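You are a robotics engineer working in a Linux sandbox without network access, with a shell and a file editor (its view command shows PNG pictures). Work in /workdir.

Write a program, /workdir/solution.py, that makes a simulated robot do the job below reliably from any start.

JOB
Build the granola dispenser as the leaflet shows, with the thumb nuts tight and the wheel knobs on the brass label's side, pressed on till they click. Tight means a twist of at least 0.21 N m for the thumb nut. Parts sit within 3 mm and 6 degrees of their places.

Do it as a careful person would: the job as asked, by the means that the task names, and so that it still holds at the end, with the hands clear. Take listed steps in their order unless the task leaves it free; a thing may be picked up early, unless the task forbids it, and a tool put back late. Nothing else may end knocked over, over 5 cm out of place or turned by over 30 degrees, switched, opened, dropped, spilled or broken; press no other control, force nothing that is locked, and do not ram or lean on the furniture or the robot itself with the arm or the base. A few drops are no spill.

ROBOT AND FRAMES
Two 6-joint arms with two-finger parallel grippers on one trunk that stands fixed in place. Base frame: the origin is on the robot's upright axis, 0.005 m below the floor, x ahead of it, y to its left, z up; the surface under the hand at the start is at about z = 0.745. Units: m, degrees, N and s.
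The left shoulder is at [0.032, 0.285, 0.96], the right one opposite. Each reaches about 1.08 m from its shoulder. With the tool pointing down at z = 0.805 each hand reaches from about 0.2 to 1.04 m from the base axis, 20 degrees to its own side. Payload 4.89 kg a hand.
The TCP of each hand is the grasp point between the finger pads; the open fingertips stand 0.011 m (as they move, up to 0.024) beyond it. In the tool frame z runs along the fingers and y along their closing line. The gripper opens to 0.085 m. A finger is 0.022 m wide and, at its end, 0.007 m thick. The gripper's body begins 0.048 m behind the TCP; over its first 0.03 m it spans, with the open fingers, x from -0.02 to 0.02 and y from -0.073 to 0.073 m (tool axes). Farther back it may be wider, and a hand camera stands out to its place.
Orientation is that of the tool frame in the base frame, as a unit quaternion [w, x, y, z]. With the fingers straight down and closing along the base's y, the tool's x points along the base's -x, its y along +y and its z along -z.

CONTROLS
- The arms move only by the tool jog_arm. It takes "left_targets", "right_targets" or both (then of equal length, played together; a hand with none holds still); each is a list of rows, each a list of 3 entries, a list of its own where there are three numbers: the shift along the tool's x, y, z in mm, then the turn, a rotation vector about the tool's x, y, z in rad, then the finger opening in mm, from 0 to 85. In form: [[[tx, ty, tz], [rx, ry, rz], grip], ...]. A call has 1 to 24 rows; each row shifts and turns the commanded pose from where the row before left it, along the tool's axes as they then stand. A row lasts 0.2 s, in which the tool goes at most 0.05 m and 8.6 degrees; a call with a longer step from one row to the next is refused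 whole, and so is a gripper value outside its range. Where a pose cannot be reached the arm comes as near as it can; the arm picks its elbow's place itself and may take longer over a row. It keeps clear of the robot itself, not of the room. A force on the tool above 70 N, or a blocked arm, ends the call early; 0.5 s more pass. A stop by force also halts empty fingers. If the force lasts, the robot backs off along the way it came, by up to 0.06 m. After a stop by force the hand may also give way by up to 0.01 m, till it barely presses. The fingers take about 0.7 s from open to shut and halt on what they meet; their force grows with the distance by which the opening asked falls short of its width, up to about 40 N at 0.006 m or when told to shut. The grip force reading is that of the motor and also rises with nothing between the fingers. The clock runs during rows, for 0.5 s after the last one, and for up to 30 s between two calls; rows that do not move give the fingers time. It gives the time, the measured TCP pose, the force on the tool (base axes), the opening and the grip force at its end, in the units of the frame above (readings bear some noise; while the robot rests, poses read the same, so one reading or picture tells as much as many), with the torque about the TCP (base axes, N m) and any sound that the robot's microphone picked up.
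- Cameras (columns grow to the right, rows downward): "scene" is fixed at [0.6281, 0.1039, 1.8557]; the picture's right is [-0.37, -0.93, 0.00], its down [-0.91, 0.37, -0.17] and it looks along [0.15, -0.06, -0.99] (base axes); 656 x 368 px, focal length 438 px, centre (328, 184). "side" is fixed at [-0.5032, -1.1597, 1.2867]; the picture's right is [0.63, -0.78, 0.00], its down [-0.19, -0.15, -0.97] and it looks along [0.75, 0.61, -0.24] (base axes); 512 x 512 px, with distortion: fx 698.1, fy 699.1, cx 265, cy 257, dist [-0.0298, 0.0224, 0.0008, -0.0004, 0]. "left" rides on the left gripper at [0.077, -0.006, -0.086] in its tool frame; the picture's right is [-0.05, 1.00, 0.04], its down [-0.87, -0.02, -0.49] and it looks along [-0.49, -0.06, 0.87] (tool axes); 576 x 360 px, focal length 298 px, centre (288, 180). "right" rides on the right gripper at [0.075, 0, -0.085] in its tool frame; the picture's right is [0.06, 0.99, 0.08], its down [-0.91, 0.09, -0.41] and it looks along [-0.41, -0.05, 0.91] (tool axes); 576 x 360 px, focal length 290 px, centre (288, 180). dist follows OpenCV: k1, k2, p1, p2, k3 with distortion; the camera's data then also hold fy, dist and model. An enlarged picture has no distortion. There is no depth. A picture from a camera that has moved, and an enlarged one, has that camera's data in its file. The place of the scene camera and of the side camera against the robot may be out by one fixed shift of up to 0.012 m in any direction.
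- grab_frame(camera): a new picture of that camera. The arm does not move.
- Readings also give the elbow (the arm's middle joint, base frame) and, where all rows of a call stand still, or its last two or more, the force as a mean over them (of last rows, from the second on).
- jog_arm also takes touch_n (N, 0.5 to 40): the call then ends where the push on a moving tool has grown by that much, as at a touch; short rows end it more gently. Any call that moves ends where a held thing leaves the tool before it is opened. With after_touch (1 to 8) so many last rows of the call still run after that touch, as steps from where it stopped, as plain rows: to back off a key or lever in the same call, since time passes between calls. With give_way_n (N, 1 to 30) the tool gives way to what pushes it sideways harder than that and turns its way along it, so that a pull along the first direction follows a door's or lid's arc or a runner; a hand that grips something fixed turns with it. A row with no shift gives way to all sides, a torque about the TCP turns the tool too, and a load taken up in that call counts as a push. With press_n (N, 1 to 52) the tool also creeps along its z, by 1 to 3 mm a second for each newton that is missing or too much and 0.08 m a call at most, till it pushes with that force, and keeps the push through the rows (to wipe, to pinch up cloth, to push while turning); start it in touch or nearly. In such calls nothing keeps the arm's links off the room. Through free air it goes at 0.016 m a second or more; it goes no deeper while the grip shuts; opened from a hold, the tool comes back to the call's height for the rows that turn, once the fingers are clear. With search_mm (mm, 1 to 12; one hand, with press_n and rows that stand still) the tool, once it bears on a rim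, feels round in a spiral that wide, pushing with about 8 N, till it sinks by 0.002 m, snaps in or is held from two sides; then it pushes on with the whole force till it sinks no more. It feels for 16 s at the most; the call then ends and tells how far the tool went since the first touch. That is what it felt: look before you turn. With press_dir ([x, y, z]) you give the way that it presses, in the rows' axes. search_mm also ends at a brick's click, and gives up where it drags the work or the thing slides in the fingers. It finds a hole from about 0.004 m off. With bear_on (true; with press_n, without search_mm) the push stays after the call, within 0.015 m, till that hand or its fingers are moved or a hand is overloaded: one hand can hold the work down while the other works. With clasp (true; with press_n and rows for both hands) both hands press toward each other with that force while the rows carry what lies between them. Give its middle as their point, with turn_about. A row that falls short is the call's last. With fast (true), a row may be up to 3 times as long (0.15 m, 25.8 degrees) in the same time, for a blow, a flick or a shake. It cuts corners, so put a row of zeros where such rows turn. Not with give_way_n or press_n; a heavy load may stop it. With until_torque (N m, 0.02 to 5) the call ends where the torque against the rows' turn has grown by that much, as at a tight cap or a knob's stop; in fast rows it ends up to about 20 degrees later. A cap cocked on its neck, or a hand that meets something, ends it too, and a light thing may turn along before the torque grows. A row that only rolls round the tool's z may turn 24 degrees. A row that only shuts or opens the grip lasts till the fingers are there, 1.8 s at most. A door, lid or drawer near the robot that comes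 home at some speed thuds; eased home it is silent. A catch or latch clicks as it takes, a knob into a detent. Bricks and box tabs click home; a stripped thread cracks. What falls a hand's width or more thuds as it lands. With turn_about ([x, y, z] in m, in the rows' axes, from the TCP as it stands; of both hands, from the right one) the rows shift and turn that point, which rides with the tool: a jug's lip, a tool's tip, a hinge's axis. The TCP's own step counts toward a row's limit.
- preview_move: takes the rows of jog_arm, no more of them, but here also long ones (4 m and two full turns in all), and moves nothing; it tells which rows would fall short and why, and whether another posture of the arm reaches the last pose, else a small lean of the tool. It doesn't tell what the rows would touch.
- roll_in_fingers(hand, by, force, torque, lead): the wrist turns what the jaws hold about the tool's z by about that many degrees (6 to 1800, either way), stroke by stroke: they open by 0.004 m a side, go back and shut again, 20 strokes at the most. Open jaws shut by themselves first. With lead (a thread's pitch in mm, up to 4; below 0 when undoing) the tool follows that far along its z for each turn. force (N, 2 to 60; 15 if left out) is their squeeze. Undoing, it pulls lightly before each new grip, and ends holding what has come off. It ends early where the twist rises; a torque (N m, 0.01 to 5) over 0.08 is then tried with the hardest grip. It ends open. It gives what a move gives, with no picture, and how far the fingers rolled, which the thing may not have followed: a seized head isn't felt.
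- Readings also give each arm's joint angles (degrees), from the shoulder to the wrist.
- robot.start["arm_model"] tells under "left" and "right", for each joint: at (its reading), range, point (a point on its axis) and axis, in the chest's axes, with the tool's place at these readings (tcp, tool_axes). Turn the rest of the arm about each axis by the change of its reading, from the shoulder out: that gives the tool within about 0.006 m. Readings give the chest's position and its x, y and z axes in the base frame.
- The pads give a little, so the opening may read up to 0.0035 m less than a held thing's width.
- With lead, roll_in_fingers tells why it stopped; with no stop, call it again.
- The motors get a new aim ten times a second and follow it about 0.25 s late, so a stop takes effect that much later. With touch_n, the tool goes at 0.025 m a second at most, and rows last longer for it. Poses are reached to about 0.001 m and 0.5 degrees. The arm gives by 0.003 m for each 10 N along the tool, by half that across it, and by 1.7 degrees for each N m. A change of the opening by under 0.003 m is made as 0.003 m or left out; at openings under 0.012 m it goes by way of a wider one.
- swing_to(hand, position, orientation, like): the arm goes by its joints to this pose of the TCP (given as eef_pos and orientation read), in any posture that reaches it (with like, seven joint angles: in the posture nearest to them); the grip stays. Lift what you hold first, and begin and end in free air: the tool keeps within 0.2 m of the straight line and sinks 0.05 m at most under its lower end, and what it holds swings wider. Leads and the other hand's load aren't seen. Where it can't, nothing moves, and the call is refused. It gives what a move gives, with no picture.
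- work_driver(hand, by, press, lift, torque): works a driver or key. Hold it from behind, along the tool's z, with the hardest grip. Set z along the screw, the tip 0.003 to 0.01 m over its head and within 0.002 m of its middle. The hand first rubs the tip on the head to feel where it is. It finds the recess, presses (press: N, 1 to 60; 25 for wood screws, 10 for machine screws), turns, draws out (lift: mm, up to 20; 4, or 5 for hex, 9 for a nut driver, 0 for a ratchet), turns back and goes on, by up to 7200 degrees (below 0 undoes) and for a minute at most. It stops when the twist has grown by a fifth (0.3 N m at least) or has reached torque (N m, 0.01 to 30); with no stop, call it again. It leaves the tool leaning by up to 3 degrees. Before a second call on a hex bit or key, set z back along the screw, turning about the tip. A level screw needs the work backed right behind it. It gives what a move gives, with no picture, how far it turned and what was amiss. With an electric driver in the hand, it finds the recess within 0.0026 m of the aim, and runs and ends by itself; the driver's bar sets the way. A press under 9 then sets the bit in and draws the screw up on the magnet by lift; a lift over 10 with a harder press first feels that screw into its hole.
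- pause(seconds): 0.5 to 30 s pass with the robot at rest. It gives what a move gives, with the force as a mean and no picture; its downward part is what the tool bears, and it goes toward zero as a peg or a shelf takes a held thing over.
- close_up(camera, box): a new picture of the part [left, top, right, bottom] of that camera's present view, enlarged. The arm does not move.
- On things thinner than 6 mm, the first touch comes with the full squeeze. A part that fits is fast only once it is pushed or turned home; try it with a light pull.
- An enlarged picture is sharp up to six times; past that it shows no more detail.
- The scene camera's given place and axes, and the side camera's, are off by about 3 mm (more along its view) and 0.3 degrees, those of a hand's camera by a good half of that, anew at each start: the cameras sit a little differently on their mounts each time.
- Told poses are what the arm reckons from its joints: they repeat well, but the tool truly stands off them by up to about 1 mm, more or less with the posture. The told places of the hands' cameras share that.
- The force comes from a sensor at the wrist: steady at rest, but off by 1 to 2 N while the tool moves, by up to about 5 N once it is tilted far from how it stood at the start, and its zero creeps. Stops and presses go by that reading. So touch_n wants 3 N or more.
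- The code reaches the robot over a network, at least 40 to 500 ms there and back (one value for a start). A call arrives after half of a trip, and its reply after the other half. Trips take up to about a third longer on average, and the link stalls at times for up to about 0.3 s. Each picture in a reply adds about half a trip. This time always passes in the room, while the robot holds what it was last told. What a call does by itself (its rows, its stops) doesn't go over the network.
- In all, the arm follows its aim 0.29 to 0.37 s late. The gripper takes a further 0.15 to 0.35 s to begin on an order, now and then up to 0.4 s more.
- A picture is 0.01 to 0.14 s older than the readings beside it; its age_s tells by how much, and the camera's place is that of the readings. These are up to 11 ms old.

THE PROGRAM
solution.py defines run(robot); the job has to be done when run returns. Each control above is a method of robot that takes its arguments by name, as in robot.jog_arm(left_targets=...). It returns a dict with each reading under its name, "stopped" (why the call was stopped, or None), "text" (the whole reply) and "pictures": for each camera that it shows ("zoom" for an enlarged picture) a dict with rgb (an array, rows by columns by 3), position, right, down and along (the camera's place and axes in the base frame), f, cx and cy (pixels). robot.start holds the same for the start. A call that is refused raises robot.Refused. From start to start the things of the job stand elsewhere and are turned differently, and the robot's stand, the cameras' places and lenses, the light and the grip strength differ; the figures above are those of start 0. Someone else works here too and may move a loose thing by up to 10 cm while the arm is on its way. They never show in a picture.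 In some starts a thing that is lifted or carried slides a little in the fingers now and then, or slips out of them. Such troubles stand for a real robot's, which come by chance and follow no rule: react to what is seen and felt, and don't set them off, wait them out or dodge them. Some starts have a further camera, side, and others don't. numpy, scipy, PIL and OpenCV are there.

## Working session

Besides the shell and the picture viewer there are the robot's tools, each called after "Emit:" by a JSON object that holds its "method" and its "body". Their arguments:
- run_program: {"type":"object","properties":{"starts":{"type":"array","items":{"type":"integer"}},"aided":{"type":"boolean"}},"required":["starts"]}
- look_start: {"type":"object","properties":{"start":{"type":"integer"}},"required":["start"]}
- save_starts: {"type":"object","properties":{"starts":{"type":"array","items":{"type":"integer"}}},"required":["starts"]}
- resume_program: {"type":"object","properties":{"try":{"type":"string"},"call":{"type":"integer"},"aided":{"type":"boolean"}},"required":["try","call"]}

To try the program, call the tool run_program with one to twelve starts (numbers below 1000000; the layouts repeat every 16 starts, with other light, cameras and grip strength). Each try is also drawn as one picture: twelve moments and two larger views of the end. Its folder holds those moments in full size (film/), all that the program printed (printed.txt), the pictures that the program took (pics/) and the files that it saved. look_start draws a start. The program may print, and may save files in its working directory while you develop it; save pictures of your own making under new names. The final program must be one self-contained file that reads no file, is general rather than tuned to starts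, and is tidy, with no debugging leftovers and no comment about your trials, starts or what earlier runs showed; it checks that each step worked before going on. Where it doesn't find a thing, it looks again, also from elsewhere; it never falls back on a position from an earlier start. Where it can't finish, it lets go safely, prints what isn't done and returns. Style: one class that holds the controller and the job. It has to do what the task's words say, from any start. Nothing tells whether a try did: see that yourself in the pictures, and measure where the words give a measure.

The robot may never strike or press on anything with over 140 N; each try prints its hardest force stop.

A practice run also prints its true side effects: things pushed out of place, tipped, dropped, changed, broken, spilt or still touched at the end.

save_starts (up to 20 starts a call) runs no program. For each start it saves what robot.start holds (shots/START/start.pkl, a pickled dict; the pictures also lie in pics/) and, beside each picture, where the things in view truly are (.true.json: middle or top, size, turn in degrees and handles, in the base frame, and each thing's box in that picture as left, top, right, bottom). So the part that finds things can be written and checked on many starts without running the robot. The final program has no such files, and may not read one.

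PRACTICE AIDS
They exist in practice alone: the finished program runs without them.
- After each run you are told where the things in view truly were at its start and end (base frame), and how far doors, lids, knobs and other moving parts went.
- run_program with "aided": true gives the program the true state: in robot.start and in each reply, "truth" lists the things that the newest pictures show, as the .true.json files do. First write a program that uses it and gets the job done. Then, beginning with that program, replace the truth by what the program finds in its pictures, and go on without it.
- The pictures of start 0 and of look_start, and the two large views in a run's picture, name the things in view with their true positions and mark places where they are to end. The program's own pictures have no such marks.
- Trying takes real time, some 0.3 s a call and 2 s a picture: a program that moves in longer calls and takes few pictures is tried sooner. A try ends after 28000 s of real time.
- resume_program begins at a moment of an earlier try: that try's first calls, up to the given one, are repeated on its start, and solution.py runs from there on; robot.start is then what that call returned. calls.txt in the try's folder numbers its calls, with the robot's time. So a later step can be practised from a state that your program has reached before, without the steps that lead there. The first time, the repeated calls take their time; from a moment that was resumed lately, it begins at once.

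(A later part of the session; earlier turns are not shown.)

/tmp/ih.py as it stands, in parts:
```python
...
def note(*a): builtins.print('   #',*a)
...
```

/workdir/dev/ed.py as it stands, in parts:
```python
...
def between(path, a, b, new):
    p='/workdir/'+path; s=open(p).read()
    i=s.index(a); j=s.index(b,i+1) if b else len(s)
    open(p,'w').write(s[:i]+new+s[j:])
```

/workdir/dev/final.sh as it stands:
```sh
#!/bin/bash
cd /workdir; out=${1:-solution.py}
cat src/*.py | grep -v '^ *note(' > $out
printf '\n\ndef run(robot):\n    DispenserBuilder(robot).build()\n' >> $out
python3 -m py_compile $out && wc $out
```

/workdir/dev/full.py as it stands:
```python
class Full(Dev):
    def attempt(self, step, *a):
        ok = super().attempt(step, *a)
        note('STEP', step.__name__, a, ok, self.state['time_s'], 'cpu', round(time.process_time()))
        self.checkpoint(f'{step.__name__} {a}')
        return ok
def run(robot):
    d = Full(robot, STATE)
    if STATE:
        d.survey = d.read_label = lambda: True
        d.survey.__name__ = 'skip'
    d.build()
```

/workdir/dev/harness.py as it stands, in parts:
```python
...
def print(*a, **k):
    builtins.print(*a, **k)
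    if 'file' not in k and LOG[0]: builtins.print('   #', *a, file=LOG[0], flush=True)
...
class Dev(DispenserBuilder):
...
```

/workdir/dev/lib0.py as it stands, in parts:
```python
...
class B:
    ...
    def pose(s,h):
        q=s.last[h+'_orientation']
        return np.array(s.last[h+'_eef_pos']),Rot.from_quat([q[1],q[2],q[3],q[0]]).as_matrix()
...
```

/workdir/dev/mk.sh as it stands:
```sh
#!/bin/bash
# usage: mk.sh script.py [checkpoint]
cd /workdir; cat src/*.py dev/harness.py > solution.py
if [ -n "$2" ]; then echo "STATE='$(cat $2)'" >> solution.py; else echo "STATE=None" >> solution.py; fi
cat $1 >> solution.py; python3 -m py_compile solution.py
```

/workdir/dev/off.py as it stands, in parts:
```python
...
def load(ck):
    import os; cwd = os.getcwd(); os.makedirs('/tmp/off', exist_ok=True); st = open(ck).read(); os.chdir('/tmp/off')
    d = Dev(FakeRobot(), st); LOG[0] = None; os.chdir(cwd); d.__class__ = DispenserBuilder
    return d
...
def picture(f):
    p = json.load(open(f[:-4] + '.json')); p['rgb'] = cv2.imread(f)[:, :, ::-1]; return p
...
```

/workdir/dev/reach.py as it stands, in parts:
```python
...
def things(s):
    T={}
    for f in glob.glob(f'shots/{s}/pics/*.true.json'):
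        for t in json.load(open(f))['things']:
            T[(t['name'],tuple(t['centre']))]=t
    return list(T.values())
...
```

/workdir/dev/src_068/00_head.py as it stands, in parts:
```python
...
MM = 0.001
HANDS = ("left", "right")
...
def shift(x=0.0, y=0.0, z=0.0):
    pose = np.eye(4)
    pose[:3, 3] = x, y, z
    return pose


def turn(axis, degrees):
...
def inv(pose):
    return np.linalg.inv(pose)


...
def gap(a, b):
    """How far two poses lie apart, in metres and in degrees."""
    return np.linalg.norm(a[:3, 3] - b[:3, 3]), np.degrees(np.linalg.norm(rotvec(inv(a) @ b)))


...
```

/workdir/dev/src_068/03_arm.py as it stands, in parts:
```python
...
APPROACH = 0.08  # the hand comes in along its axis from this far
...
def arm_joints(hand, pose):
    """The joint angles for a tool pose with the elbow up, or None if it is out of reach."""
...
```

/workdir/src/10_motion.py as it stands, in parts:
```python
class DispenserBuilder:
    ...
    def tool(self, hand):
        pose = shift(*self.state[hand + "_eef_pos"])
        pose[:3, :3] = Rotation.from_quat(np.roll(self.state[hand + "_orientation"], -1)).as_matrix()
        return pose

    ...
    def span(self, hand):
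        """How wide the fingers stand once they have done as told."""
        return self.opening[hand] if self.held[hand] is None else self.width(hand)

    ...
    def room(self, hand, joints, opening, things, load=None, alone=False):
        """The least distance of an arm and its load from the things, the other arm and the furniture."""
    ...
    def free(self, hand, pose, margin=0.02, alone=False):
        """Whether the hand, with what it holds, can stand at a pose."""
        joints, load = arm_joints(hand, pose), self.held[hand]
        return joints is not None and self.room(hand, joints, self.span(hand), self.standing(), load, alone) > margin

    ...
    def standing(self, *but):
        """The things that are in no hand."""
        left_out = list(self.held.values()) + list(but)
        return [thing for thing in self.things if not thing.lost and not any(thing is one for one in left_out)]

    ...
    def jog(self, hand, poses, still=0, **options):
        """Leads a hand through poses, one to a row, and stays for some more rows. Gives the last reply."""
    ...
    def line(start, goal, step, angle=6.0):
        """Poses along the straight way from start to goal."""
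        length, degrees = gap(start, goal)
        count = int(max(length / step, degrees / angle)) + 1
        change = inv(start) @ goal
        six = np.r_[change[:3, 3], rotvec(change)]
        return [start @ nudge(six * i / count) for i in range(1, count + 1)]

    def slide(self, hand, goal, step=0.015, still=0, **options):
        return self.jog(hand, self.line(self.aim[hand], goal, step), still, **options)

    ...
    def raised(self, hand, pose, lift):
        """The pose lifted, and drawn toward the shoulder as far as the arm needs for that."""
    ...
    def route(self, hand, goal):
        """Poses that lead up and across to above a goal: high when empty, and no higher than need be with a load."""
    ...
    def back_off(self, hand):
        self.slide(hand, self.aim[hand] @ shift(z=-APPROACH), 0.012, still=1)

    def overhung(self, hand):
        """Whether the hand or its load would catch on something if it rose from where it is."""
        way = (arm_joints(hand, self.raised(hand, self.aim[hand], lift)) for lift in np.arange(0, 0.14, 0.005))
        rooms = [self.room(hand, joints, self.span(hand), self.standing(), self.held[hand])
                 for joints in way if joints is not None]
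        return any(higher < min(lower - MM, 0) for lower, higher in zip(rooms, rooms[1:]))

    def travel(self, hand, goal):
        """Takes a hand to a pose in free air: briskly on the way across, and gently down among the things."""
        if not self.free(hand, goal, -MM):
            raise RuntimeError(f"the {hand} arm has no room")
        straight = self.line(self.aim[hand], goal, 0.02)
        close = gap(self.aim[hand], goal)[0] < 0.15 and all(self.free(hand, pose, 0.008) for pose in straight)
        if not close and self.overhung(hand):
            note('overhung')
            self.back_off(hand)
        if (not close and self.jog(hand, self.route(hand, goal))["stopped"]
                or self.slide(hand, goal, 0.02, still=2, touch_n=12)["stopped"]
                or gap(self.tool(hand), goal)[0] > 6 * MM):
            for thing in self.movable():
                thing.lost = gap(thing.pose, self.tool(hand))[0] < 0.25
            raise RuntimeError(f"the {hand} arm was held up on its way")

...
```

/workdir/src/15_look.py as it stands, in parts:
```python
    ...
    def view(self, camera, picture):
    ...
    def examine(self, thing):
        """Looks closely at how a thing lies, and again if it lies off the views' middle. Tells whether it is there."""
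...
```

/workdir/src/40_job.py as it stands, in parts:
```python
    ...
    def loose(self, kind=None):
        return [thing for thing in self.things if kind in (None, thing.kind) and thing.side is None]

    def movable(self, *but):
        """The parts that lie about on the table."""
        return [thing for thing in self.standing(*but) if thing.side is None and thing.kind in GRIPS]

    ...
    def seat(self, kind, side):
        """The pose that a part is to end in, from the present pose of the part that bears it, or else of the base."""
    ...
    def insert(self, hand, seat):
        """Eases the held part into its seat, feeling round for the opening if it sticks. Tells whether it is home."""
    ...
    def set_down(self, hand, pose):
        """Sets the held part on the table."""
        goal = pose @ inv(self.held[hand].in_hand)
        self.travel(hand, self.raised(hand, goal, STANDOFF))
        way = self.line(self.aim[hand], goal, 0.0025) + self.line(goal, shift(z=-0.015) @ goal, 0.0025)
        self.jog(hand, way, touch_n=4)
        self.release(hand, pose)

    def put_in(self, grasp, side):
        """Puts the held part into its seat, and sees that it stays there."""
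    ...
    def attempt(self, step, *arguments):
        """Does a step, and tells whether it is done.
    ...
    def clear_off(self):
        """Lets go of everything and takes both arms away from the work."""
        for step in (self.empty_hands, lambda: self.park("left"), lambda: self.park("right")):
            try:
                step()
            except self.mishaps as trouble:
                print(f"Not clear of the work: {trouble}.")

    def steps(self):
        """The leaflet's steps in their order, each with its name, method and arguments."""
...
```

```bash
cd /workdir && cat > /tmp/ov.py <<'E'
exec(open('/workdir/dev/off.py').read())
d=load('runs/069_start177/ck_0362.txt')
knob=[t for t in d.things if t.kind=='knob' and t.side is not None][0]; d.held['right']=knob; d.state['right_gripper_width']=0.032
v=d.view('right',picture('runs/068_start177/pics/841_zoom.png'))
for spin in (0,7,15):
  knob.in_hand=inv(knob.hold.pose)@turn('z',spin)
  d.aim['right']=v.tool
  print(d.overhung('right'),[round(1000*d.room('right',arm_joints('right',d.raised('right',v.tool,l)),0.032,d.standing(),knob),1) for l in np.arange(0,0.14,0.005)])
d.aim['right']=v.tool@shift(z=-APPROACH); print(d.overhung('right'))
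E
python3 /tmp/ov.py | sed 's/np.float64//g'; sed -n '/^def distance_to/,/^def [a-z]*(/p' src/00_head.py; grep -n -A8 "^BODIES" src/05_shapes.py
```

```text
True [(2.3), (3.5), (7.9), (12.7), (15.1), (10.2), (5.4), (2.2), (1.9), (1.8), (1.8), (1.8), (0.2), (0.2), (-3.1), (-2.4), (-3.1), (-1.6), (-2.5), (-0.1), (0.7), (5.5), (8.7), (8.8), (9.6), (12.3), (16.1), (20.5), (25.1)]
True [(2.3), (3.5), (7.9), (12.8), (15.1), (10.2), (5.5), (2.2), (2.0), (1.9), (1.8), (1.8), (0.2), (0.1), (-3.4), (-2.5), (-3.1), (-1.5), (-2.3), (-0.1), (0.2), (5.1), (8.7), (8.8), (9.6), (12.3), (16.2), (20.5), (25.1)]
True [(2.3), (3.5), (7.9), (12.7), (15.1), (10.2), (5.4), (2.2), (1.9), (1.8), (1.8), (1.8), (0.2), (0.2), (-3.1), (-2.4), (-3.1), (-1.6), (-2.5), (-0.1), (0.7), (5.5), (8.7), (8.8), (9.6), (12.3), (16.1), (20.5), (25.1)]
False
def distance_to(shape, points):
    """Distance of points from a shape, with its hollows counted as filled."""
    nearest = np.full(points.shape[:-1], np.inf)
    for solid in shape:
        if not solid.cut:
            over = beyond(solid, points)
            nearest = np.minimum(nearest, np.linalg.norm(np.maximum(over, 0), axis=-1) + np.minimum(over.max(-1), 0))
    return nearest


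def hides(shape, points, eye):
38:BODIES = dict(DRAWINGS, dish=[box(84, 58, 0, 3)] + walls(84, 58, 0, 16, 2.5),
39-              bridge=[box(67, 58, 0, 10)] + [solid for side in (-1, 1) for solid in (
40-                  box(284, 13.5, 0, 10, y=side * 22.25), box(73.5, 58, 0, 10, side * 105.25))],
41-              wheel=[rod(8, -26, 43, frame=AXLE), rod(42, -17, 17, frame=AXLE)],
42-              leaflet=[box(120, 450, 0, 310, 55, frame=turn("y", 27)), box(180, 450, 0, 30, 95)],
43-              hopper=[box(62, 52, 0, 20), box(78, 55, 20, 30), box(94, 58, 30, 60)] + walls(94, 58, 60, 118, 3))
44-# Height of a drawing's origin when the part rests on the table.
45-RESTING = dict.fromkeys(DRAWINGS, 0.0) | {"wheel": 18.9}
46-# How else a part may lie after a fall: turns about its own axes.
```

```bash
cd /workdir && python3 - <<'E'
import sys; sys.path.insert(0,'dev')
from ed import *
between('src/10_motion.py','    def overhung(','            for thing in self.movable():','''    def catches(self, hand, goal):
        """Whether the hand or its load would catch on something on the straight way to a pose."""
        way = (arm_joints(hand, pose) for pose in self.line(self.aim[hand], goal, 0.005))
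        rooms = [self.room(hand, joints, self.span(hand), self.standing(), self.held[hand])
                 for joints in way if joints is not None]
        return any(later < min(earlier - MM, 2 * MM) for earlier, later in zip(rooms, rooms[1:]))

    def travel(self, hand, goal):
        """Takes a hand to a pose in free air: briskly on the way across, and gently down among the things."""
        if not self.free(hand, goal, -MM):
            raise RuntimeError(f"the {hand} arm has no room")
        start = self.aim[hand]
        close = gap(start, goal)[0] < 0.15 and all(self.free(hand, one, 0.008) for one in self.line(start, goal, 0.02))
        overhung = not close and self.catches(hand, self.raised(hand, start, 0.14))
        note('overhung') if overhung else None
        if overhung and not self.catches(hand, start @ shift(z=-APPROACH)):
            self.back_off(hand)
        if (not close and self.jog(hand, self.route(hand, goal))["stopped"]
                or self.slide(hand, goal, 0.02, still=2, touch_n=12)["stopped"]
                or gap(self.tool(hand), goal)[0] > 6 * MM):
''')
E
cat > dev/r177.py <<'E'
def run(robot):
    d = Dev(robot, STATE)
    side = d.steps()[0][3]
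    plan = d.plan(d.loose('knob'), d.seat('knob', side))
    d.state.update(robot.start)
    d.aim = {h: d.tool(h) for h in HANDS}; d.opening['right'] = 0.0
    k = plan.thing; k.pose = k.pose @ plan.take.twist; k.hold = plan.take.hold; k.in_hand = inv(k.hold.pose); d.held['right'] = k
    d.clicks = 0
    if robot.start['time_s'] < 1500:
        d.put_in(plan.leave, side)
    else:
        d.set_down('right', k.pose); k.lost = not d.examine(k)
    print('knob', d.attempt(d.fit_knob, 'knob', side))
    d.clear_off()
E
dev/mk.sh dev/r177.py runs/069_start177/ck_0322.txt
```

```text
(no output)
```

Emit:
{"method": "resume_program", "body": {"try": "068_start177", "call": 355}}

```text
start 177: the program ran to its end; ended at 1247 s after 32 calls; force stops 0; side effects: none; picture: runs/072_start177/film.png
truly, at the start (base frame, m): granola dispenser base middle [0.883, -0.054, 0.793], turned -105.0 degrees; bridge plate middle [0.74, -0.011, 0.746], turned 73.0 degrees; crumb dish middle [0.903, 0.182, 0.749], turned 18.0 degrees; granola chute middle [0.961, 0.373, 0.778], turned 135.0 degrees; portion wheel middle [0.775, 0.384, 0.76], turned -125.0 degrees; granola hopper middle [0.97, 0.277, 0.799], turned 101.0 degrees; hopper lid middle [0.747, 0.476, 0.754], turned -83.0 degrees; crumb dish middle [0.651, -0.442, 0.749], turned -64.0 degrees; granola chute middle [0.904, -0.311, 0.778], turned 43.0 degrees; portion wheel middle [0.741, -0.352, 0.76], turned -100.0 degrees; granola hopper middle [1.063, -0.117, 0.799], turned 60.0 degrees; hopper lid middle [0.797, -0.458, 0.754], turned 103.0 degrees; thumb nut middle [0.935, 0.444, 0.748], turned -5.0 degrees; wheel knob middle [0.743, 0.166, 0.753], turned -108.0 degrees; thumb nut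 middle [0.801, -0.289, 0.748], turned 1.0 degrees; wheel knob middle [0.698, -0.301, 0.753], turned -33.0 degrees
truly, at the end (base frame, m): granola dispenser base middle [0.796, -0.083, 0.793], turned -105.0 degrees; bridge plate middle [0.797, -0.084, 0.828], turned 75.0 degrees; crumb dish middle [0.784, -0.132, 0.765], turned -105.0 degrees; granola chute middle [0.784, -0.132, 0.849], turned 75.0 degrees; portion wheel middle [0.803, -0.034, 0.858], turned -105.0 degrees; granola hopper middle [0.97, 0.277, 0.799], turned 101.0 degrees; hopper lid middle [0.747, 0.476, 0.754], turned -83.0 degrees; crumb dish middle [0.81, -0.035, 0.765], turned 75.0 degrees; granola chute middle [0.81, -0.036, 0.849], turned 75.0 degrees; portion wheel middle [0.776, -0.13, 0.858], turned -105.0 degrees; granola hopper middle [1.063, -0.117, 0.799], turned 60.0 degrees; hopper lid middle [0.797, -0.458, 0.754], turned 103.0 degrees; thumb nut middle [0.828, 0.036, 0.84], turned -60.0 degrees; wheel knob middle [0.743, 0.166, 0.753], turned -108.0 degrees; thumb nut middle [0.765, -0.202, 0.84], turned -57.0 degrees; wheel knob middle [0.77, -0.025, 0.858], turned 75.0 degrees
knob True
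```

Emit:
{"method": "resume_program", "body": {"try": "068_start177", "call": 783}}

```text
start 177: the program ran to its end; ended at 2507 s after 50 calls; force stops 0; side effects: none; picture: runs/073_start177/film.png
truly, at the start (base frame, m): granola dispenser base middle [0.883, -0.054, 0.793], turned -105.0 degrees; bridge plate middle [0.74, -0.011, 0.746], turned 73.0 degrees; crumb dish middle [0.903, 0.182, 0.749], turned 18.0 degrees; granola chute middle [0.961, 0.373, 0.778], turned 135.0 degrees; portion wheel middle [0.775, 0.384, 0.76], turned -125.0 degrees; granola hopper middle [0.97, 0.277, 0.799], turned 101.0 degrees; hopper lid middle [0.747, 0.476, 0.754], turned -83.0 degrees; crumb dish middle [0.651, -0.442, 0.749], turned -64.0 degrees; granola chute middle [0.904, -0.311, 0.778], turned 43.0 degrees; portion wheel middle [0.741, -0.352, 0.76], turned -100.0 degrees; granola hopper middle [1.063, -0.117, 0.799], turned 60.0 degrees; hopper lid middle [0.797, -0.458, 0.754], turned 103.0 degrees; thumb nut middle [0.935, 0.444, 0.748], turned -5.0 degrees; wheel knob middle [0.743, 0.166, 0.753], turned -108.0 degrees; thumb nut middle [0.801, -0.289, 0.748], turned 1.0 degrees; wheel knob middle [0.698, -0.301, 0.753], turned -33.0 degrees
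truly, at the end (base frame, m): granola dispenser base middle [0.796, -0.083, 0.793], turned -105.0 degrees; bridge plate middle [0.797, -0.084, 0.828], turned 75.0 degrees; crumb dish middle [0.784, -0.132, 0.765], turned -105.0 degrees; granola chute middle [0.784, -0.132, 0.849], turned 75.0 degrees; portion wheel middle [0.803, -0.034, 0.858], turned -105.0 degrees; granola hopper middle [0.97, 0.277, 0.799], turned 101.0 degrees; hopper lid middle [0.747, 0.476, 0.754], turned -83.0 degrees; crumb dish middle [0.81, -0.035, 0.765], turned 75.0 degrees; granola chute middle [0.81, -0.036, 0.849], turned 75.0 degrees; portion wheel middle [0.776, -0.13, 0.858], turned -105.0 degrees; granola hopper middle [1.063, -0.117, 0.799], turned 60.0 degrees; hopper lid middle [0.797, -0.458, 0.754], turned 103.0 degrees; thumb nut middle [0.828, 0.036, 0.84], turned -60.0 degrees; wheel knob middle [0.743, 0.166, 0.753], turned -108.0 degrees; thumb nut middle [0.765, -0.202, 0.84], turned -57.0 degrees; wheel knob middle [0.77, -0.025, 0.858], turned 75.0 degrees
knob True
```

```bash
cd /workdir && grep -hE "overhung|in hand change|# thread|# squeeze" runs/072_start177/log.txt; echo; grep -hE "overhung|in hand change|# thread|# squeeze" runs/073_start177/log.txt; dev/final.sh /tmp/clean.py && awk 'length>120' /tmp/clean.py; grep -c "note(" /tmp/clean.py; dev/mk.sh dev/full.py; df -h /workdir | tail -1
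```

```text
   # in hand change [0.6 0.0 -3.4 | 0.01 0.27 0.01]
   # in hand change [-0.1 0.0 0.1 | -0.01 0.11 -0.01]
   # thread 0 0 [-0.3 0.3 -0.7 | -0.07 -0.26 89.97]
   # squeeze 0.0788 0.07933437506712536 1 0

   # overhung
   # in hand change [-1.2 0.0 -2.5 | 0.00 0.12 -0.00]
   # in hand change [-0.0 0.0 0.0 | 0.00 0.02 0.00]
   # thread 0 0 [-0.4 0.3 -1.3 | 0.14 0.17 90.29]
   # squeeze 0.0792 0.07933437506712536 1 0
  1866  12827 105389 /tmp/clean.py
0
/dev/vda        252G   14G   68G  17% /
```

Emit:
{"method": "run_program", "body": {"starts": [183,184,185,186,187,188,189,190,191,192,193,196]}}

```text
start 183: the program ran to its end; ended at 1743 s after 579 calls; force stops 0; side effects: none; picture: runs/074_start183/film.png
truly, at the start (base frame, m): granola dispenser base middle [0.817, 0.15, 0.799], turned -79.0 degrees; bridge plate middle [0.654, 0.105, 0.752], turned -69.0 degrees; crumb dish middle [0.616, 0.385, 0.755], turned -31.0 degrees; granola chute middle [0.782, 0.493, 0.784], turned -138.0 degrees; portion wheel middle [0.722, 0.387, 0.766], turned -79.0 degrees; granola hopper middle [0.905, 0.315, 0.804], turned -46.0 degrees; hopper lid middle [0.733, 0.611, 0.76], turned -89.0 degrees; crumb dish middle [0.916, -0.095, 0.755], turned 155.0 degrees; granola chute middle [0.998, -0.163, 0.784], turned 51.0 degrees; portion wheel middle [0.88, -0.242, 0.766], turned -110.0 degrees; granola hopper middle [1.055, 0.011, 0.804], turned -159.0 degrees; hopper lid middle [1.013, 0.197, 0.76], turned -24.0 degrees; thumb nut middle [0.803, 0.383, 0.755], turned 105.0 degrees; wheel knob middle [0.817, -0.259, 0.759], turned 179.0 degrees; thumb nut middle [0.587, 0.46, 0.755], turned -120.0 degrees; wheel knob middle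 [0.797, -0.084, 0.759], turned 73.0 degrees
truly, at the end (base frame, m): granola dispenser base middle [0.816, 0.15, 0.799], turned -79.0 degrees; bridge plate middle [0.816, 0.151, 0.833], turned -79.0 degrees; crumb dish middle [0.826, 0.103, 0.77], turned -79.0 degrees; granola chute middle [0.826, 0.103, 0.853], turned -79.0 degrees; portion wheel middle [0.799, 0.197, 0.862], turned -78.0 degrees; granola hopper middle [0.825, 0.103, 0.934], turned -79.0 degrees; hopper lid middle [0.825, 0.102, 0.997], turned -79.0 degrees; crumb dish middle [0.808, 0.199, 0.77], turned 101.0 degrees; granola chute middle [0.806, 0.199, 0.853], turned 101.0 degrees; portion wheel middle [0.819, 0.102, 0.862], turned -79.0 degrees; granola hopper middle [0.806, 0.199, 0.934], turned 101.0 degrees; hopper lid middle [0.806, 0.199, 0.997], turned -79.0 degrees; thumb nut middle [0.794, 0.269, 0.845], turned 88.0 degrees; wheel knob middle [0.786, 0.095, 0.862], turned -79.0 degrees; thumb nut middle [0.84, 0.032, 0.845], turned -168.0 degrees; wheel knob middle [0.767, 0.191, 0.862], turned -78.0 degrees
Trying again: the knob slipped out of the fingers.
Trying again: the hopper slipped out of the fingers.
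The dispenser is built.

start 184: the program ran to its end; ended at 1313 s after 499 calls; force stops 0; side effects: none; picture: runs/074_start184/film.png
truly, at the start (base frame, m): granola dispenser base middle [0.834, 0.053, 0.796], turned -72.0 degrees; bridge plate middle [0.651, -0.156, 0.75], turned 71.0 degrees; crumb dish middle [0.69, 0.339, 0.753], turned 80.0 degrees; granola chute middle [0.955, 0.206, 0.781], turned -135.0 degrees; portion wheel middle [0.825, 0.339, 0.763], turned -106.0 degrees; granola hopper middle [0.786, 0.23, 0.801], turned -159.0 degrees; hopper lid middle [0.772, -0.3, 0.758], turned 4.0 degrees; crumb dish middle [0.634, -0.379, 0.753], turned 48.0 degrees; granola chute middle [0.865, -0.278, 0.781], turned -83.0 degrees; portion wheel middle [0.639, 0.097, 0.763], turned -77.0 degrees; granola hopper middle [0.967, -0.109, 0.801], turned 1.0 degrees; hopper lid middle [0.771, -0.175, 0.758], turned -118.0 degrees; thumb nut middle [0.914, 0.343, 0.752], turned -37.0 degrees; wheel knob middle [0.924, -0.42, 0.757], turned -121.0 degrees; thumb nut middle [0.679, 0.255, 0.752], turned 18.0 degrees; wheel knob middle [0.975, -0.29, 0.757], turned -143.0 degrees
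truly, at the end (base frame, m): granola dispenser base middle [0.778, 0.039, 0.796], turned -72.0 degrees; bridge plate middle [0.778, 0.04, 0.829], turned 108.0 degrees; crumb dish middle [0.793, -0.006, 0.768], turned -72.0 degrees; granola chute middle [0.793, -0.005, 0.848], turned -72.0 degrees; portion wheel middle [0.786, -0.007, 0.857], turned -72.0 degrees; granola hopper middle [0.764, 0.086, 0.928], turned 108.0 degrees; hopper lid middle [0.764, 0.085, 0.989], turned 108.0 degrees; crumb dish middle [0.763, 0.084, 0.768], turned -72.0 degrees; granola chute middle [0.764, 0.085, 0.848], turned -72.0 degrees; portion wheel middle [0.757, 0.083, 0.857], turned -72.0 degrees; granola hopper middle [0.793, -0.005, 0.928], turned 108.0 degrees; hopper lid middle [0.792, -0.005, 0.989], turned -72.0 degrees; thumb nut middle [0.815, -0.073, 0.84], turned -66.0 degrees; wheel knob middle [0.756, -0.017, 0.857], turned -72.0 degrees; thumb nut middle [0.742, 0.152, 0.84], turned -27.0 degrees; wheel knob middle [0.726, 0.072, 0.857], turned -72.0 degrees
The dispenser is built.

start 185: the program ran to its end; ended at 1684 s after 588 calls; force stops 0; side effects: none; picture: runs/074_start185/film.png
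truly, at the start (base frame, m): granola dispenser base middle [0.956, 0.328, 0.783], turned -168.0 degrees; bridge plate middle [0.68, 0.185, 0.735], turned -78.0 degrees; crumb dish middle [0.827, 0.765, 0.738], turned -143.0 degrees; granola chute middle [0.923, 0.641, 0.768], turned -57.0 degrees; portion wheel middle [1.007, 0.074, 0.749], turned -83.0 degrees; granola hopper middle [0.939, 0.53, 0.788], turned -57.0 degrees; hopper lid middle [0.881, 0.01, 0.743], turned -135.0 degrees; crumb dish middle [0.964, -0.183, 0.738], turned -174.0 degrees; granola chute middle [0.75, -0.165, 0.768], turned 64.0 degrees; portion wheel middle [0.662, 0.51, 0.749], turned 107.0 degrees; granola hopper middle [0.838, 0.137, 0.788], turned 89.0 degrees; hopper lid middle [0.813, 0.584, 0.743], turned 154.0 degrees; thumb nut middle [0.775, 0.435, 0.738], turned 6.0 degrees; wheel knob middle [0.84, 0.462, 0.742], turned -28.0 degrees; thumb nut middle [0.83, -0.232, 0.738], turned 145.0 degrees; wheel knob middle [0.794, -0.064, 0.742], turned -147.0 degrees
truly, at the end (base frame, m): granola dispenser base middle [0.809, 0.34, 0.783], turned -167.0 degrees; bridge plate middle [0.809, 0.34, 0.818], turned 13.0 degrees; crumb dish middle [0.858, 0.35, 0.754], turned -167.0 degrees; granola chute middle [0.761, 0.327, 0.839], turned 13.0 degrees; portion wheel middle [0.76, 0.335, 0.848], turned -167.0 degrees; granola hopper middle [0.76, 0.327, 0.923], turned 13.0 degrees; hopper lid middle [0.858, 0.351, 0.987], turned -167.0 degrees; crumb dish middle [0.76, 0.327, 0.754], turned -167.0 degrees; granola chute middle [0.858, 0.35, 0.839], turned 13.0 degrees; portion wheel middle [0.856, 0.358, 0.848], turned -167.0 degrees; granola hopper middle [0.858, 0.35, 0.923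], turned -167.0 degrees; hopper lid middle [0.76, 0.326, 0.987], turned 13.0 degrees; thumb nut middle [0.931, 0.368, 0.83], turned 85.0 degrees; wheel knob middle [0.752, 0.368, 0.848], turned 13.0 degrees; thumb nut middle [0.688, 0.311, 0.83], turned -69.0 degrees; wheel knob middle [0.849, 0.391, 0.848], turned 13.0 degrees
Trying again: the nut slipped out of the fingers.
Trying again: the nut slipped out of the fingers.
The dispenser is built.

start 186: the program ran to its end; ended at 1342 s after 501 calls; force stops 0; side effects: none; picture: runs/074_start186/film.png
truly, at the start (base frame, m): granola dispenser base middle [0.825, 0.025, 0.785], turned -100.0 degrees; bridge plate middle [0.661, 0.004, 0.739], turned -75.0 degrees; crumb dish middle [0.68, 0.233, 0.742], turned -85.0 degrees; granola chute middle [0.947, 0.197, 0.77], turned 153.0 degrees; portion wheel middle [0.945, -0.197, 0.752], turned 66.0 degrees; granola hopper middle [0.855, 0.375, 0.79], turned 167.0 degrees; hopper lid middle [0.642, 0.362, 0.747], turned 11.0 degrees; crumb dish middle [0.744, -0.186, 0.742], turned -88.0 degrees; granola chute middle [1.082, -0.308, 0.77], turned 63.0 degrees; portion wheel middle [0.824, -0.324, 0.752], turned -69.0 degrees; granola hopper middle [1.066, -0.146, 0.79], turned 153.0 degrees; hopper lid middle [0.977, 0.0, 0.747], turned -75.0 degrees; thumb nut middle [0.72, 0.467, 0.741], turned 51.0 degrees; wheel knob middle [0.773, 0.325, 0.745], turned 43.0 degrees; thumb nut middle [0.74, -0.35, 0.741], turned 145.0 degrees; wheel knob middle [0.804, -0.389, 0.745], turned -67.0 degrees
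truly, at the end (base frame, m): granola dispenser base middle [0.813, 0.016, 0.785], turned -100.0 degrees; bridge plate middle [0.814, 0.017, 0.818], turned -100.0 degrees; crumb dish middle [0.822, 0.064, 0.757], turned -100.0 degrees; granola chute middle [0.822, 0.063, 0.838], turned 80.0 degrees; portion wheel middle [0.799, -0.03, 0.847], turned -100.0 degrees; granola hopper middle [0.806, -0.031, 0.918], turned 80.0 degrees; hopper lid middle [0.822, 0.063, 0.98], turned 80.0 degrees; crumb dish middle [0.806, -0.031, 0.757], turned -100.0 degrees; granola chute middle [0.806, -0.031, 0.838], turned 80.0 degrees; portion wheel middle [0.815, 0.065, 0.847], turned -100.0 degrees; granola hopper middle [0.823, 0.064, 0.918], turned -100.0 degrees; hopper lid middle [0.807, -0.031, 0.98], turned -100.0 degrees; thumb nut middle [0.834, 0.134, 0.83], turned -153.0 degrees; wheel knob middle [0.767, -0.024, 0.847], turned -26.0 degrees; thumb nut middle [0.793, -0.101, 0.83], turned -20.0 degrees; wheel knob middle [0.783, 0.071, 0.847], turned 80.0 degrees
Trying again: the fingers missed the chute.
The dispenser is built.

start 187: the program ran to its end; ended at 1386 s after 446 calls; force stops 0; side effects: none; picture: runs/074_start187/film.png
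truly, at the start (base frame, m): granola dispenser base middle [0.818, 0.09, 0.783], turned -92.0 degrees; bridge plate middle [0.649, 0.192, 0.736], turned 109.0 degrees; crumb dish middle [0.663, 0.527, 0.739], turned 79.0 degrees; granola chute middle [0.958, 0.205, 0.768], turned -53.0 degrees; portion wheel middle [0.69, 0.435, 0.749], turned -61.0 degrees; granola hopper middle [0.805, 0.576, 0.789], turned 53.0 degrees; hopper lid middle [0.805, -0.27, 0.744], turned -165.0 degrees; crumb dish middle [0.803, -0.13, 0.739], turned -133.0 degrees; granola chute middle [1.024, 0.025, 0.768], turned 176.0 degrees; portion wheel middle [0.853, 0.377, 0.749], turned 33.0 degrees; granola hopper middle [0.976, -0.274, 0.789], turned -142.0 degrees; hopper lid middle [0.971, 0.12, 0.744], turned -154.0 degrees; thumb nut middle [0.738, 0.275, 0.738], turned -145.0 degrees; wheel knob middle [0.569, 0.445, 0.742], turned 137.0 degrees; thumb nut middle [0.861, -0.32, 0.738], turned 89.0 degrees; wheel knob middle [0.696, -0.269, 0.742], turned -81.0 degrees
truly, at the end (base frame, m): granola dispenser base middle [0.818, 0.09, 0.783], turned -92.0 degrees; bridge plate middle [0.818, 0.091, 0.819], turned 88.0 degrees; crumb dish middle [0.82, 0.141, 0.754], turned -92.0 degrees; granola chute middle [0.817, 0.041, 0.839], turned -92.0 degrees; portion wheel middle [0.809, 0.042, 0.849], turned -92.0 degrees; granola hopper middle [0.82, 0.142, 0.923], turned -93.0 degrees; hopper lid middle [0.82, 0.141, 0.988], turned -93.0 degrees; crumb dish middle [0.817, 0.04, 0.754], turned 88.0 degrees; granola chute middle [0.819, 0.141, 0.839], turned 87.0 degrees; portion wheel middle [0.812, 0.141, 0.849], turned -92.0 degrees; granola hopper middle [0.817, 0.04, 0.923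], turned -92.0 degrees; hopper lid middle [0.817, 0.041, 0.988], turned -92.0 degrees; thumb nut middle [0.822, 0.214, 0.831], turned 158.0 degrees; wheel knob middle [0.778, 0.143, 0.849], turned 88.0 degrees; thumb nut middle [0.814, -0.035, 0.831], turned 77.0 degrees; wheel knob middle [0.775, 0.043, 0.849], turned 88.0 degrees
The dispenser is built.

start 188: the program ran to its end; ended at 1261 s after 488 calls; force stops 0; side effects: none; picture: runs/074_start188/film.png
truly, at the start (base frame, m): granola dispenser base middle [0.816, -0.201, 0.78], turned -8.0 degrees; bridge plate middle [0.624, -0.156, 0.735], turned -92.0 degrees; crumb dish middle [0.685, 0.148, 0.738], turned 17.0 degrees; granola chute middle [0.917, 0.182, 0.766], turned 174.0 degrees; portion wheel middle [0.733, 0.276, 0.748], turned -72.0 degrees; granola hopper middle [0.927, 0.059, 0.785], turned -26.0 degrees; hopper lid middle [1.016, -0.085, 0.743], turned 9.0 degrees; crumb dish middle [0.797, -0.007, 0.738], turned 40.0 degrees; granola chute middle [0.706, -0.574, 0.766], turned 179.0 degrees; portion wheel middle [0.87, -0.452, 0.748], turned -62.0 degrees; granola hopper middle [0.87, -0.579, 0.785], turned -151.0 degrees; hopper lid middle [0.769, -0.383, 0.743], turned -96.0 degrees; thumb nut middle [0.657, -0.401, 0.737], turned -86.0 degrees; wheel knob middle [0.607, -0.633, 0.741], turned 52.0 degrees; thumb nut middle [0.662, 0.034, 0.737], turned -146.0 degrees; wheel knob middle [0.758, 0.362, 0.741], turned 139.0 degrees
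truly, at the end (base frame, m): granola dispenser base middle [0.788, -0.201, 0.78], turned -9.0 degrees; bridge plate middle [0.789, -0.201, 0.813], turned 171.0 degrees; crumb dish middle [0.836, -0.207, 0.753], turned -9.0 degrees; granola chute middle [0.742, -0.193, 0.833], turned 171.0 degrees; portion wheel middle [0.74, -0.2, 0.842], turned -9.0 degrees; granola hopper middle [0.741, -0.193, 0.913], turned -9.0 degrees; hopper lid middle [0.741, -0.193, 0.974], turned -9.0 degrees; crumb dish middle [0.741, -0.193, 0.753], turned -9.0 degrees; granola chute middle [0.835, -0.209, 0.833], turned 171.0 degrees; portion wheel middle [0.834, -0.216, 0.842], turned -9.0 degrees; granola hopper middle [0.835, -0.209, 0.913], turned 171.0 degrees; hopper lid middle [0.835, -0.209, 0.974], turned -9.0 degrees; thumb nut middle [0.672, -0.182, 0.825], turned 59.0 degrees; wheel knob middle [0.829, -0.248, 0.842], turned 171.0 degrees; thumb nut middle [0.905, -0.219, 0.825], turned -45.0 degrees; wheel knob middle [0.735, -0.232, 0.842], turned -9.0 degrees
Trying again: the fingers missed the wheel.
The dispenser is built.

start 189: the program ran to its end; ended at 1484 s after 521 calls; force stops 0; side effects: none; picture: runs/074_start189/film.png
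truly, at the start (base frame, m): granola dispenser base middle [0.907, 0.144, 0.79], turned 17.0 degrees; bridge plate middle [0.665, 0.142, 0.744], turned -73.0 degrees; crumb dish middle [0.596, 0.449, 0.747], turned -73.0 degrees; granola chute middle [0.874, 0.616, 0.776], turned 160.0 degrees; portion wheel middle [0.786, 0.531, 0.757], turned -109.0 degrees; granola hopper middle [0.861, 0.428, 0.796], turned -85.0 degrees; hopper lid middle [0.768, 0.273, 0.752], turned -162.0 degrees; crumb dish middle [0.736, -0.053, 0.747], turned 161.0 degrees; granola chute middle [1.072, -0.11, 0.776], turned 37.0 degrees; portion wheel middle [1.001, -0.101, 0.757], turned -32.0 degrees; granola hopper middle [0.934, -0.033, 0.796], turned 17.0 degrees; hopper lid middle [0.956, -0.264, 0.752], turned -15.0 degrees; thumb nut middle [0.658, 0.572, 0.746], turned -15.0 degrees; wheel knob middle [0.748, 0.431, 0.751], turned -106.0 degrees; thumb nut middle [0.772, -0.242, 0.746], turned -116.0 degrees; wheel knob middle [0.785, -0.355, 0.751], turned -72.0 degrees
truly, at the end (base frame, m): granola dispenser base middle [0.777, 0.144, 0.79], turned 8.0 degrees; bridge plate middle [0.777, 0.145, 0.824], turned 7.0 degrees; crumb dish middle [0.728, 0.138, 0.762], turned -172.0 degrees; granola chute middle [0.825, 0.151, 0.844], turned 7.0 degrees; portion wheel middle [0.826, 0.144, 0.854], turned 7.0 degrees; granola hopper middle [0.826, 0.151, 0.925], turned -173.0 degrees; hopper lid middle [0.729, 0.139, 0.988], turned 7.0 degrees; crumb dish middle [0.825, 0.151, 0.762], turned -172.0 degrees; granola chute middle [0.729, 0.138, 0.844], turned 7.0 degrees; portion wheel middle [0.731, 0.131, 0.854], turned 7.0 degrees; granola hopper middle [0.729, 0.139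, 0.925], turned 7.0 degrees; hopper lid middle [0.825, 0.152, 0.988], turned 7.0 degrees; thumb nut middle [0.896, 0.161, 0.836], turned 36.0 degrees; wheel knob middle [0.735, 0.099, 0.854], turned -173.0 degrees; thumb nut middle [0.657, 0.129, 0.836], turned 10.0 degrees; wheel knob middle [0.83, 0.111, 0.854], turned -172.0 degrees
The dispenser is built.

start 190: the program ran to its end; ended at 1432 s after 506 calls; force stops 0; side effects: none; picture: runs/074_start190/film.png
truly, at the start (base frame, m): granola dispenser base middle [0.908, 0.148, 0.785], turned 168.0 degrees; bridge plate middle [0.662, 0.089, 0.738], turned -85.0 degrees; crumb dish middle [0.806, 0.306, 0.741], turned -81.0 degrees; granola chute middle [0.901, 0.338, 0.77], turned 55.0 degrees; portion wheel middle [0.614, 0.418, 0.751], turned -87.0 degrees; granola hopper middle [0.857, 0.465, 0.791], turned -117.0 degrees; hopper lid middle [0.595, 0.525, 0.746], turned 45.0 degrees; crumb dish middle [0.757, -0.319, 0.741], turned 152.0 degrees; granola chute middle [0.891, -0.336, 0.77], turned 176.0 degrees; portion wheel middle [0.812, -0.146, 0.751], turned -33.0 degrees; granola hopper middle [1.058, -0.173, 0.791], turned 77.0 degrees; hopper lid middle [0.696, -0.139, 0.746], turned 174.0 degrees; thumb nut middle [0.723, -0.239, 0.74], turned -122.0 degrees; wheel knob middle [0.66, 0.287, 0.745], turned -14.0 degrees; thumb nut middle [0.807, 0.572, 0.74], turned -173.0 degrees; wheel knob middle [0.771, -0.061, 0.745], turned -179.0 degrees
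truly, at the end (base frame, m): granola dispenser base middle [0.764, 0.163, 0.785], turned 168.0 degrees; bridge plate middle [0.764, 0.161, 0.82], turned -12.0 degrees; crumb dish middle [0.812, 0.152, 0.756], turned 168.0 degrees; granola chute middle [0.716, 0.172, 0.841], turned -12.0 degrees; portion wheel middle [0.814, 0.158, 0.85], turned 168.0 degrees; granola hopper middle [0.813, 0.15, 0.924], turned 168.0 degrees; hopper lid middle [0.715, 0.172, 0.989], turned 168.0 degrees; crumb dish middle [0.715, 0.173, 0.756], turned 168.0 degrees; granola chute middle [0.813, 0.151, 0.841], turned 168.0 degrees; portion wheel middle [0.717, 0.179, 0.85], turned 167.0 degrees; granola hopper middle [0.715, 0.171, 0.924], turned 168.0 degrees; hopper lid middle [0.813, 0.15, 0.989], turned 168.0 degrees; thumb nut middle [0.643, 0.188, 0.832], turned -122.0 degrees; wheel knob middle [0.821, 0.191, 0.85], turned 168.0 degrees; thumb nut middle [0.885, 0.136, 0.832], turned 117.0 degrees; wheel knob middle [0.725, 0.212, 0.85], turned 167.0 degrees
The dispenser is built.

start 191: the program ran to its end; ended at 1781 s after 592 calls; force stops 0; side effects: none; picture: runs/074_start191/film.png
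truly, at the start (base frame, m): granola dispenser base middle [0.817, -0.075, 0.792], turned -94.0 degrees; bridge plate middle [0.642, -0.092, 0.744], turned -96.0 degrees; crumb dish middle [0.725, 0.233, 0.747], turned 106.0 degrees; granola chute middle [0.784, 0.358, 0.777], turned -100.0 degrees; portion wheel middle [0.873, 0.268, 0.758], turned -131.0 degrees; granola hopper middle [0.953, 0.161, 0.798], turned -16.0 degrees; hopper lid middle [0.834, 0.161, 0.752], turned -117.0 degrees; crumb dish middle [0.713, -0.621, 0.747], turned -164.0 degrees; granola chute middle [1.038, -0.267, 0.777], turned -10.0 degrees; portion wheel middle [0.865, -0.459, 0.758], turned -71.0 degrees; granola hopper middle [0.966, -0.18, 0.798], turned 124.0 degrees; hopper lid middle [0.75, -0.304, 0.752], turned 27.0 degrees; thumb nut middle [0.746, 0.145, 0.746], turned 62.0 degrees; wheel knob middle [0.9, 0.335, 0.751], turned -94.0 degrees; thumb nut middle [0.66, -0.426, 0.746], turned 164.0 degrees; wheel knob middle [0.659, -0.375, 0.751], turned 102.0 degrees
truly, at the end (base frame, m): granola dispenser base middle [0.806, -0.086, 0.792], turned -94.0 degrees; bridge plate middle [0.807, -0.086, 0.828], turned -94.0 degrees; crumb dish middle [0.811, -0.035, 0.763], turned -94.0 degrees; granola chute middle [0.812, -0.036, 0.849], turned -94.0 degrees; portion wheel middle [0.796, -0.136, 0.858], turned -94.0 degrees; granola hopper middle [0.804, -0.137, 0.934], turned 86.0 degrees; hopper lid middle [0.804, -0.137, 0.999], turned -94.0 degrees; crumb dish middle [0.804, -0.137, 0.763], turned -94.0 degrees; granola chute middle [0.804, -0.137, 0.849], turned 86.0 degrees; portion wheel middle [0.804, -0.035, 0.858], turned -95.0 degrees; granola hopper middle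 [0.812, -0.036, 0.934], turned 86.0 degrees; hopper lid middle [0.811, -0.036, 0.999], turned 86.0 degrees; thumb nut middle [0.817, 0.04, 0.84], turned -174.0 degrees; wheel knob middle [0.77, -0.033, 0.858], turned 85.0 degrees; thumb nut middle [0.797, -0.212, 0.84], turned -12.0 degrees; wheel knob middle [0.762, -0.134, 0.858], turned 86.0 degrees
Trying again: the fingers missed the dish.
Trying again: the hopper slipped out of the fingers.
The dispenser is built.

start 192: the program ran to its end; ended at 1360 s after 505 calls; force stops 0; side effects: none; picture: runs/074_start192/film.png
truly, at the start (base frame, m): granola dispenser base middle [0.87, -0.111, 0.795], turned 166.0 degrees; bridge plate middle [0.654, -0.132, 0.75], turned -108.0 degrees; crumb dish middle [0.775, 0.147, 0.753], turned -113.0 degrees; granola chute middle [1.089, 0.275, 0.781], turned 21.0 degrees; portion wheel middle [0.838, 0.241, 0.763], turned -118.0 degrees; granola hopper middle [1.011, 0.121, 0.8], turned 37.0 degrees; hopper lid middle [0.801, -0.488, 0.758], turned -43.0 degrees; crumb dish middle [0.753, -0.276, 0.753], turned -79.0 degrees; granola chute middle [0.573, -0.447, 0.781], turned -141.0 degrees; portion wheel middle [0.871, 0.126, 0.763], turned 168.0 degrees; granola hopper middle [0.671, -0.525, 0.8], turned 70.0 degrees; hopper lid middle [1.001, -0.276, 0.758], turned 178.0 degrees; thumb nut middle [0.912, 0.335, 0.752], turned -67.0 degrees; wheel knob middle [0.775, 0.23, 0.756], turned 77.0 degrees; thumb nut middle [0.571, -0.356, 0.752], turned -83.0 degrees; wheel knob middle [0.9, -0.498, 0.756], turned 172.0 degrees
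truly, at the end (base frame, m): granola dispenser base middle [0.768, -0.138, 0.795], turned 175.0 degrees; bridge plate middle [0.769, -0.139, 0.829], turned 176.0 degrees; crumb dish middle [0.816, -0.142, 0.768], turned 175.0 degrees; granola chute middle [0.721, -0.135, 0.848], turned -5.0 degrees; portion wheel middle [0.722, -0.128, 0.858], turned 175.0 degrees; granola hopper middle [0.721, -0.136, 0.928], turned -5.0 degrees; hopper lid middle [0.817, -0.143, 0.99], turned -4.0 degrees; crumb dish middle [0.72, -0.135, 0.768], turned -5.0 degrees; granola chute middle [0.816, -0.143, 0.848], turned -4.0 degrees; portion wheel middle [0.817, -0.135, 0.857], turned 176.0 degrees; granola hopper middle [0.816, -0.143, 0.928], turned 176.0 degrees; hopper lid middle [0.72, -0.135, 0.99], turned 175.0 degrees; thumb nut middle [0.65, -0.13, 0.84], turned -140.0 degrees; wheel knob middle [0.819, -0.102, 0.857], turned -4.0 degrees; thumb nut middle [0.886, -0.149, 0.84], turned 57.0 degrees; wheel knob middle [0.725, -0.096, 0.857], turned -5.0 degrees
Trying again: the fingers missed the dish.
The dispenser is built.

start 193: the program ran to its end; ended at 1687 s after 606 calls; force stops 0; side effects: none; picture: runs/074_start193/film.png
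truly, at the start (base frame, m): granola dispenser base middle [0.883, -0.054, 0.793], turned -105.0 degrees; bridge plate middle [0.74, -0.011, 0.746], turned 73.0 degrees; crumb dish middle [0.903, 0.182, 0.749], turned 18.0 degrees; granola chute middle [0.961, 0.373, 0.778], turned 135.0 degrees; portion wheel middle [0.775, 0.384, 0.76], turned -125.0 degrees; granola hopper middle [0.97, 0.277, 0.799], turned 101.0 degrees; hopper lid middle [0.747, 0.476, 0.754], turned -83.0 degrees; crumb dish middle [0.651, -0.442, 0.749], turned -64.0 degrees; granola chute middle [0.904, -0.311, 0.778], turned 43.0 degrees; portion wheel middle [0.741, -0.352, 0.76], turned -100.0 degrees; granola hopper middle [1.063, -0.117, 0.799], turned 60.0 degrees; hopper lid middle [0.797, -0.458, 0.754], turned 103.0 degrees; thumb nut middle [0.935, 0.444, 0.748], turned -5.0 degrees; wheel knob middle [0.743, 0.166, 0.753], turned -108.0 degrees; thumb nut middle [0.801, -0.289, 0.748], turned 1.0 degrees; wheel knob middle [0.698, -0.301, 0.753], turned -33.0 degrees
truly, at the end (base frame, m): granola dispenser base middle [0.792, -0.081, 0.793], turned -106.0 degrees; bridge plate middle [0.792, -0.081, 0.828], turned 74.0 degrees; crumb dish middle [0.779, -0.129, 0.765], turned -106.0 degrees; granola chute middle [0.778, -0.129, 0.849], turned 74.0 degrees; portion wheel middle [0.799, -0.03, 0.858], turned -106.0 degrees; granola hopper middle [0.807, -0.032, 0.932], turned 74.0 degrees; hopper lid middle [0.778, -0.129, 0.996], turned -106.0 degrees; crumb dish middle [0.806, -0.032, 0.765], turned 74.0 degrees; granola chute middle [0.806, -0.033, 0.849], turned 74.0 degrees; portion wheel middle [0.77, -0.126, 0.858], turned -107.0 degrees; granola hopper middle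 [0.778, -0.129, 0.932], turned 74.0 degrees; hopper lid middle [0.806, -0.032, 0.996], turned 74.0 degrees; thumb nut middle [0.826, 0.038, 0.84], turned -157.0 degrees; wheel knob middle [0.738, -0.117, 0.858], turned 73.0 degrees; thumb nut middle [0.759, -0.2, 0.84], turned -59.0 degrees; wheel knob middle [0.767, -0.021, 0.858], turned 74.0 degrees
Trying again: the nut slipped out of the fingers.
Trying again: the chute isn't where it was.
The dispenser is built.

start 196: the program ran to its end; ended at 1457 s after 525 calls; force stops 0; side effects: none; picture: runs/074_start196/film.png
truly, at the start (base frame, m): granola dispenser base middle [0.849, -0.152, 0.787], turned -91.0 degrees; bridge plate middle [0.701, -0.1, 0.741], turned -98.0 degrees; crumb dish middle [0.75, 0.097, 0.744], turned -6.0 degrees; granola chute middle [0.999, 0.194, 0.773], turned -7.0 degrees; portion wheel middle [0.77, 0.21, 0.754], turned -98.0 degrees; granola hopper middle [1.033, -0.188, 0.793], turned -5.0 degrees; hopper lid middle [0.868, 0.098, 0.749], turned -29.0 degrees; crumb dish middle [0.689, -0.353, 0.744], turned -54.0 degrees; granola chute middle [0.926, -0.536, 0.773], turned -177.0 degrees; portion wheel middle [0.803, -0.468, 0.754], turned -73.0 degrees; granola hopper middle [0.945, -0.36, 0.793], turned 145.0 degrees; hopper lid middle [0.785, -0.369, 0.749], turned -105.0 degrees; thumb nut middle [0.686, 0.168, 0.743], turned -135.0 degrees; wheel knob middle [0.616, -0.395, 0.747], turned -108.0 degrees; thumb nut middle [0.89, 0.265, 0.743], turned 155.0 degrees; wheel knob middle [0.754, -0.521, 0.747], turned -159.0 degrees
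truly, at the end (base frame, m): granola dispenser base middle [0.849, -0.151, 0.787], turned -91.0 degrees; bridge plate middle [0.849, -0.151, 0.822], turned -91.0 degrees; crumb dish middle [0.849, -0.201, 0.759], turned 89.0 degrees; granola chute middle [0.849, -0.2, 0.842], turned -90.0 degrees; portion wheel middle [0.843, -0.101, 0.851], turned -91.0 degrees; granola hopper middle [0.851, -0.101, 0.924], turned 90.0 degrees; hopper lid middle [0.85, -0.2, 0.987], turned 90.0 degrees; crumb dish middle [0.851, -0.102, 0.759], turned 89.0 degrees; granola chute middle [0.851, -0.101, 0.842], turned -91.0 degrees; portion wheel middle [0.842, -0.2, 0.851], turned -90.0 degrees; granola hopper middle [0.85, -0.2, 0.924], turned -90.0 degrees; hopper lid middle [0.85, -0.101, 0.987], turned -90.0 degrees; thumb nut middle [0.851, -0.03, 0.834], turned 43.0 degrees; wheel knob middle [0.81, -0.101, 0.851], turned -91.0 degrees; thumb nut middle [0.847, -0.273, 0.834], turned -59.0 degrees; wheel knob middle [0.808, -0.2, 0.851], turned -90.0 degrees
Trying again: the fingers missed the dish.
The dispenser is built.
```

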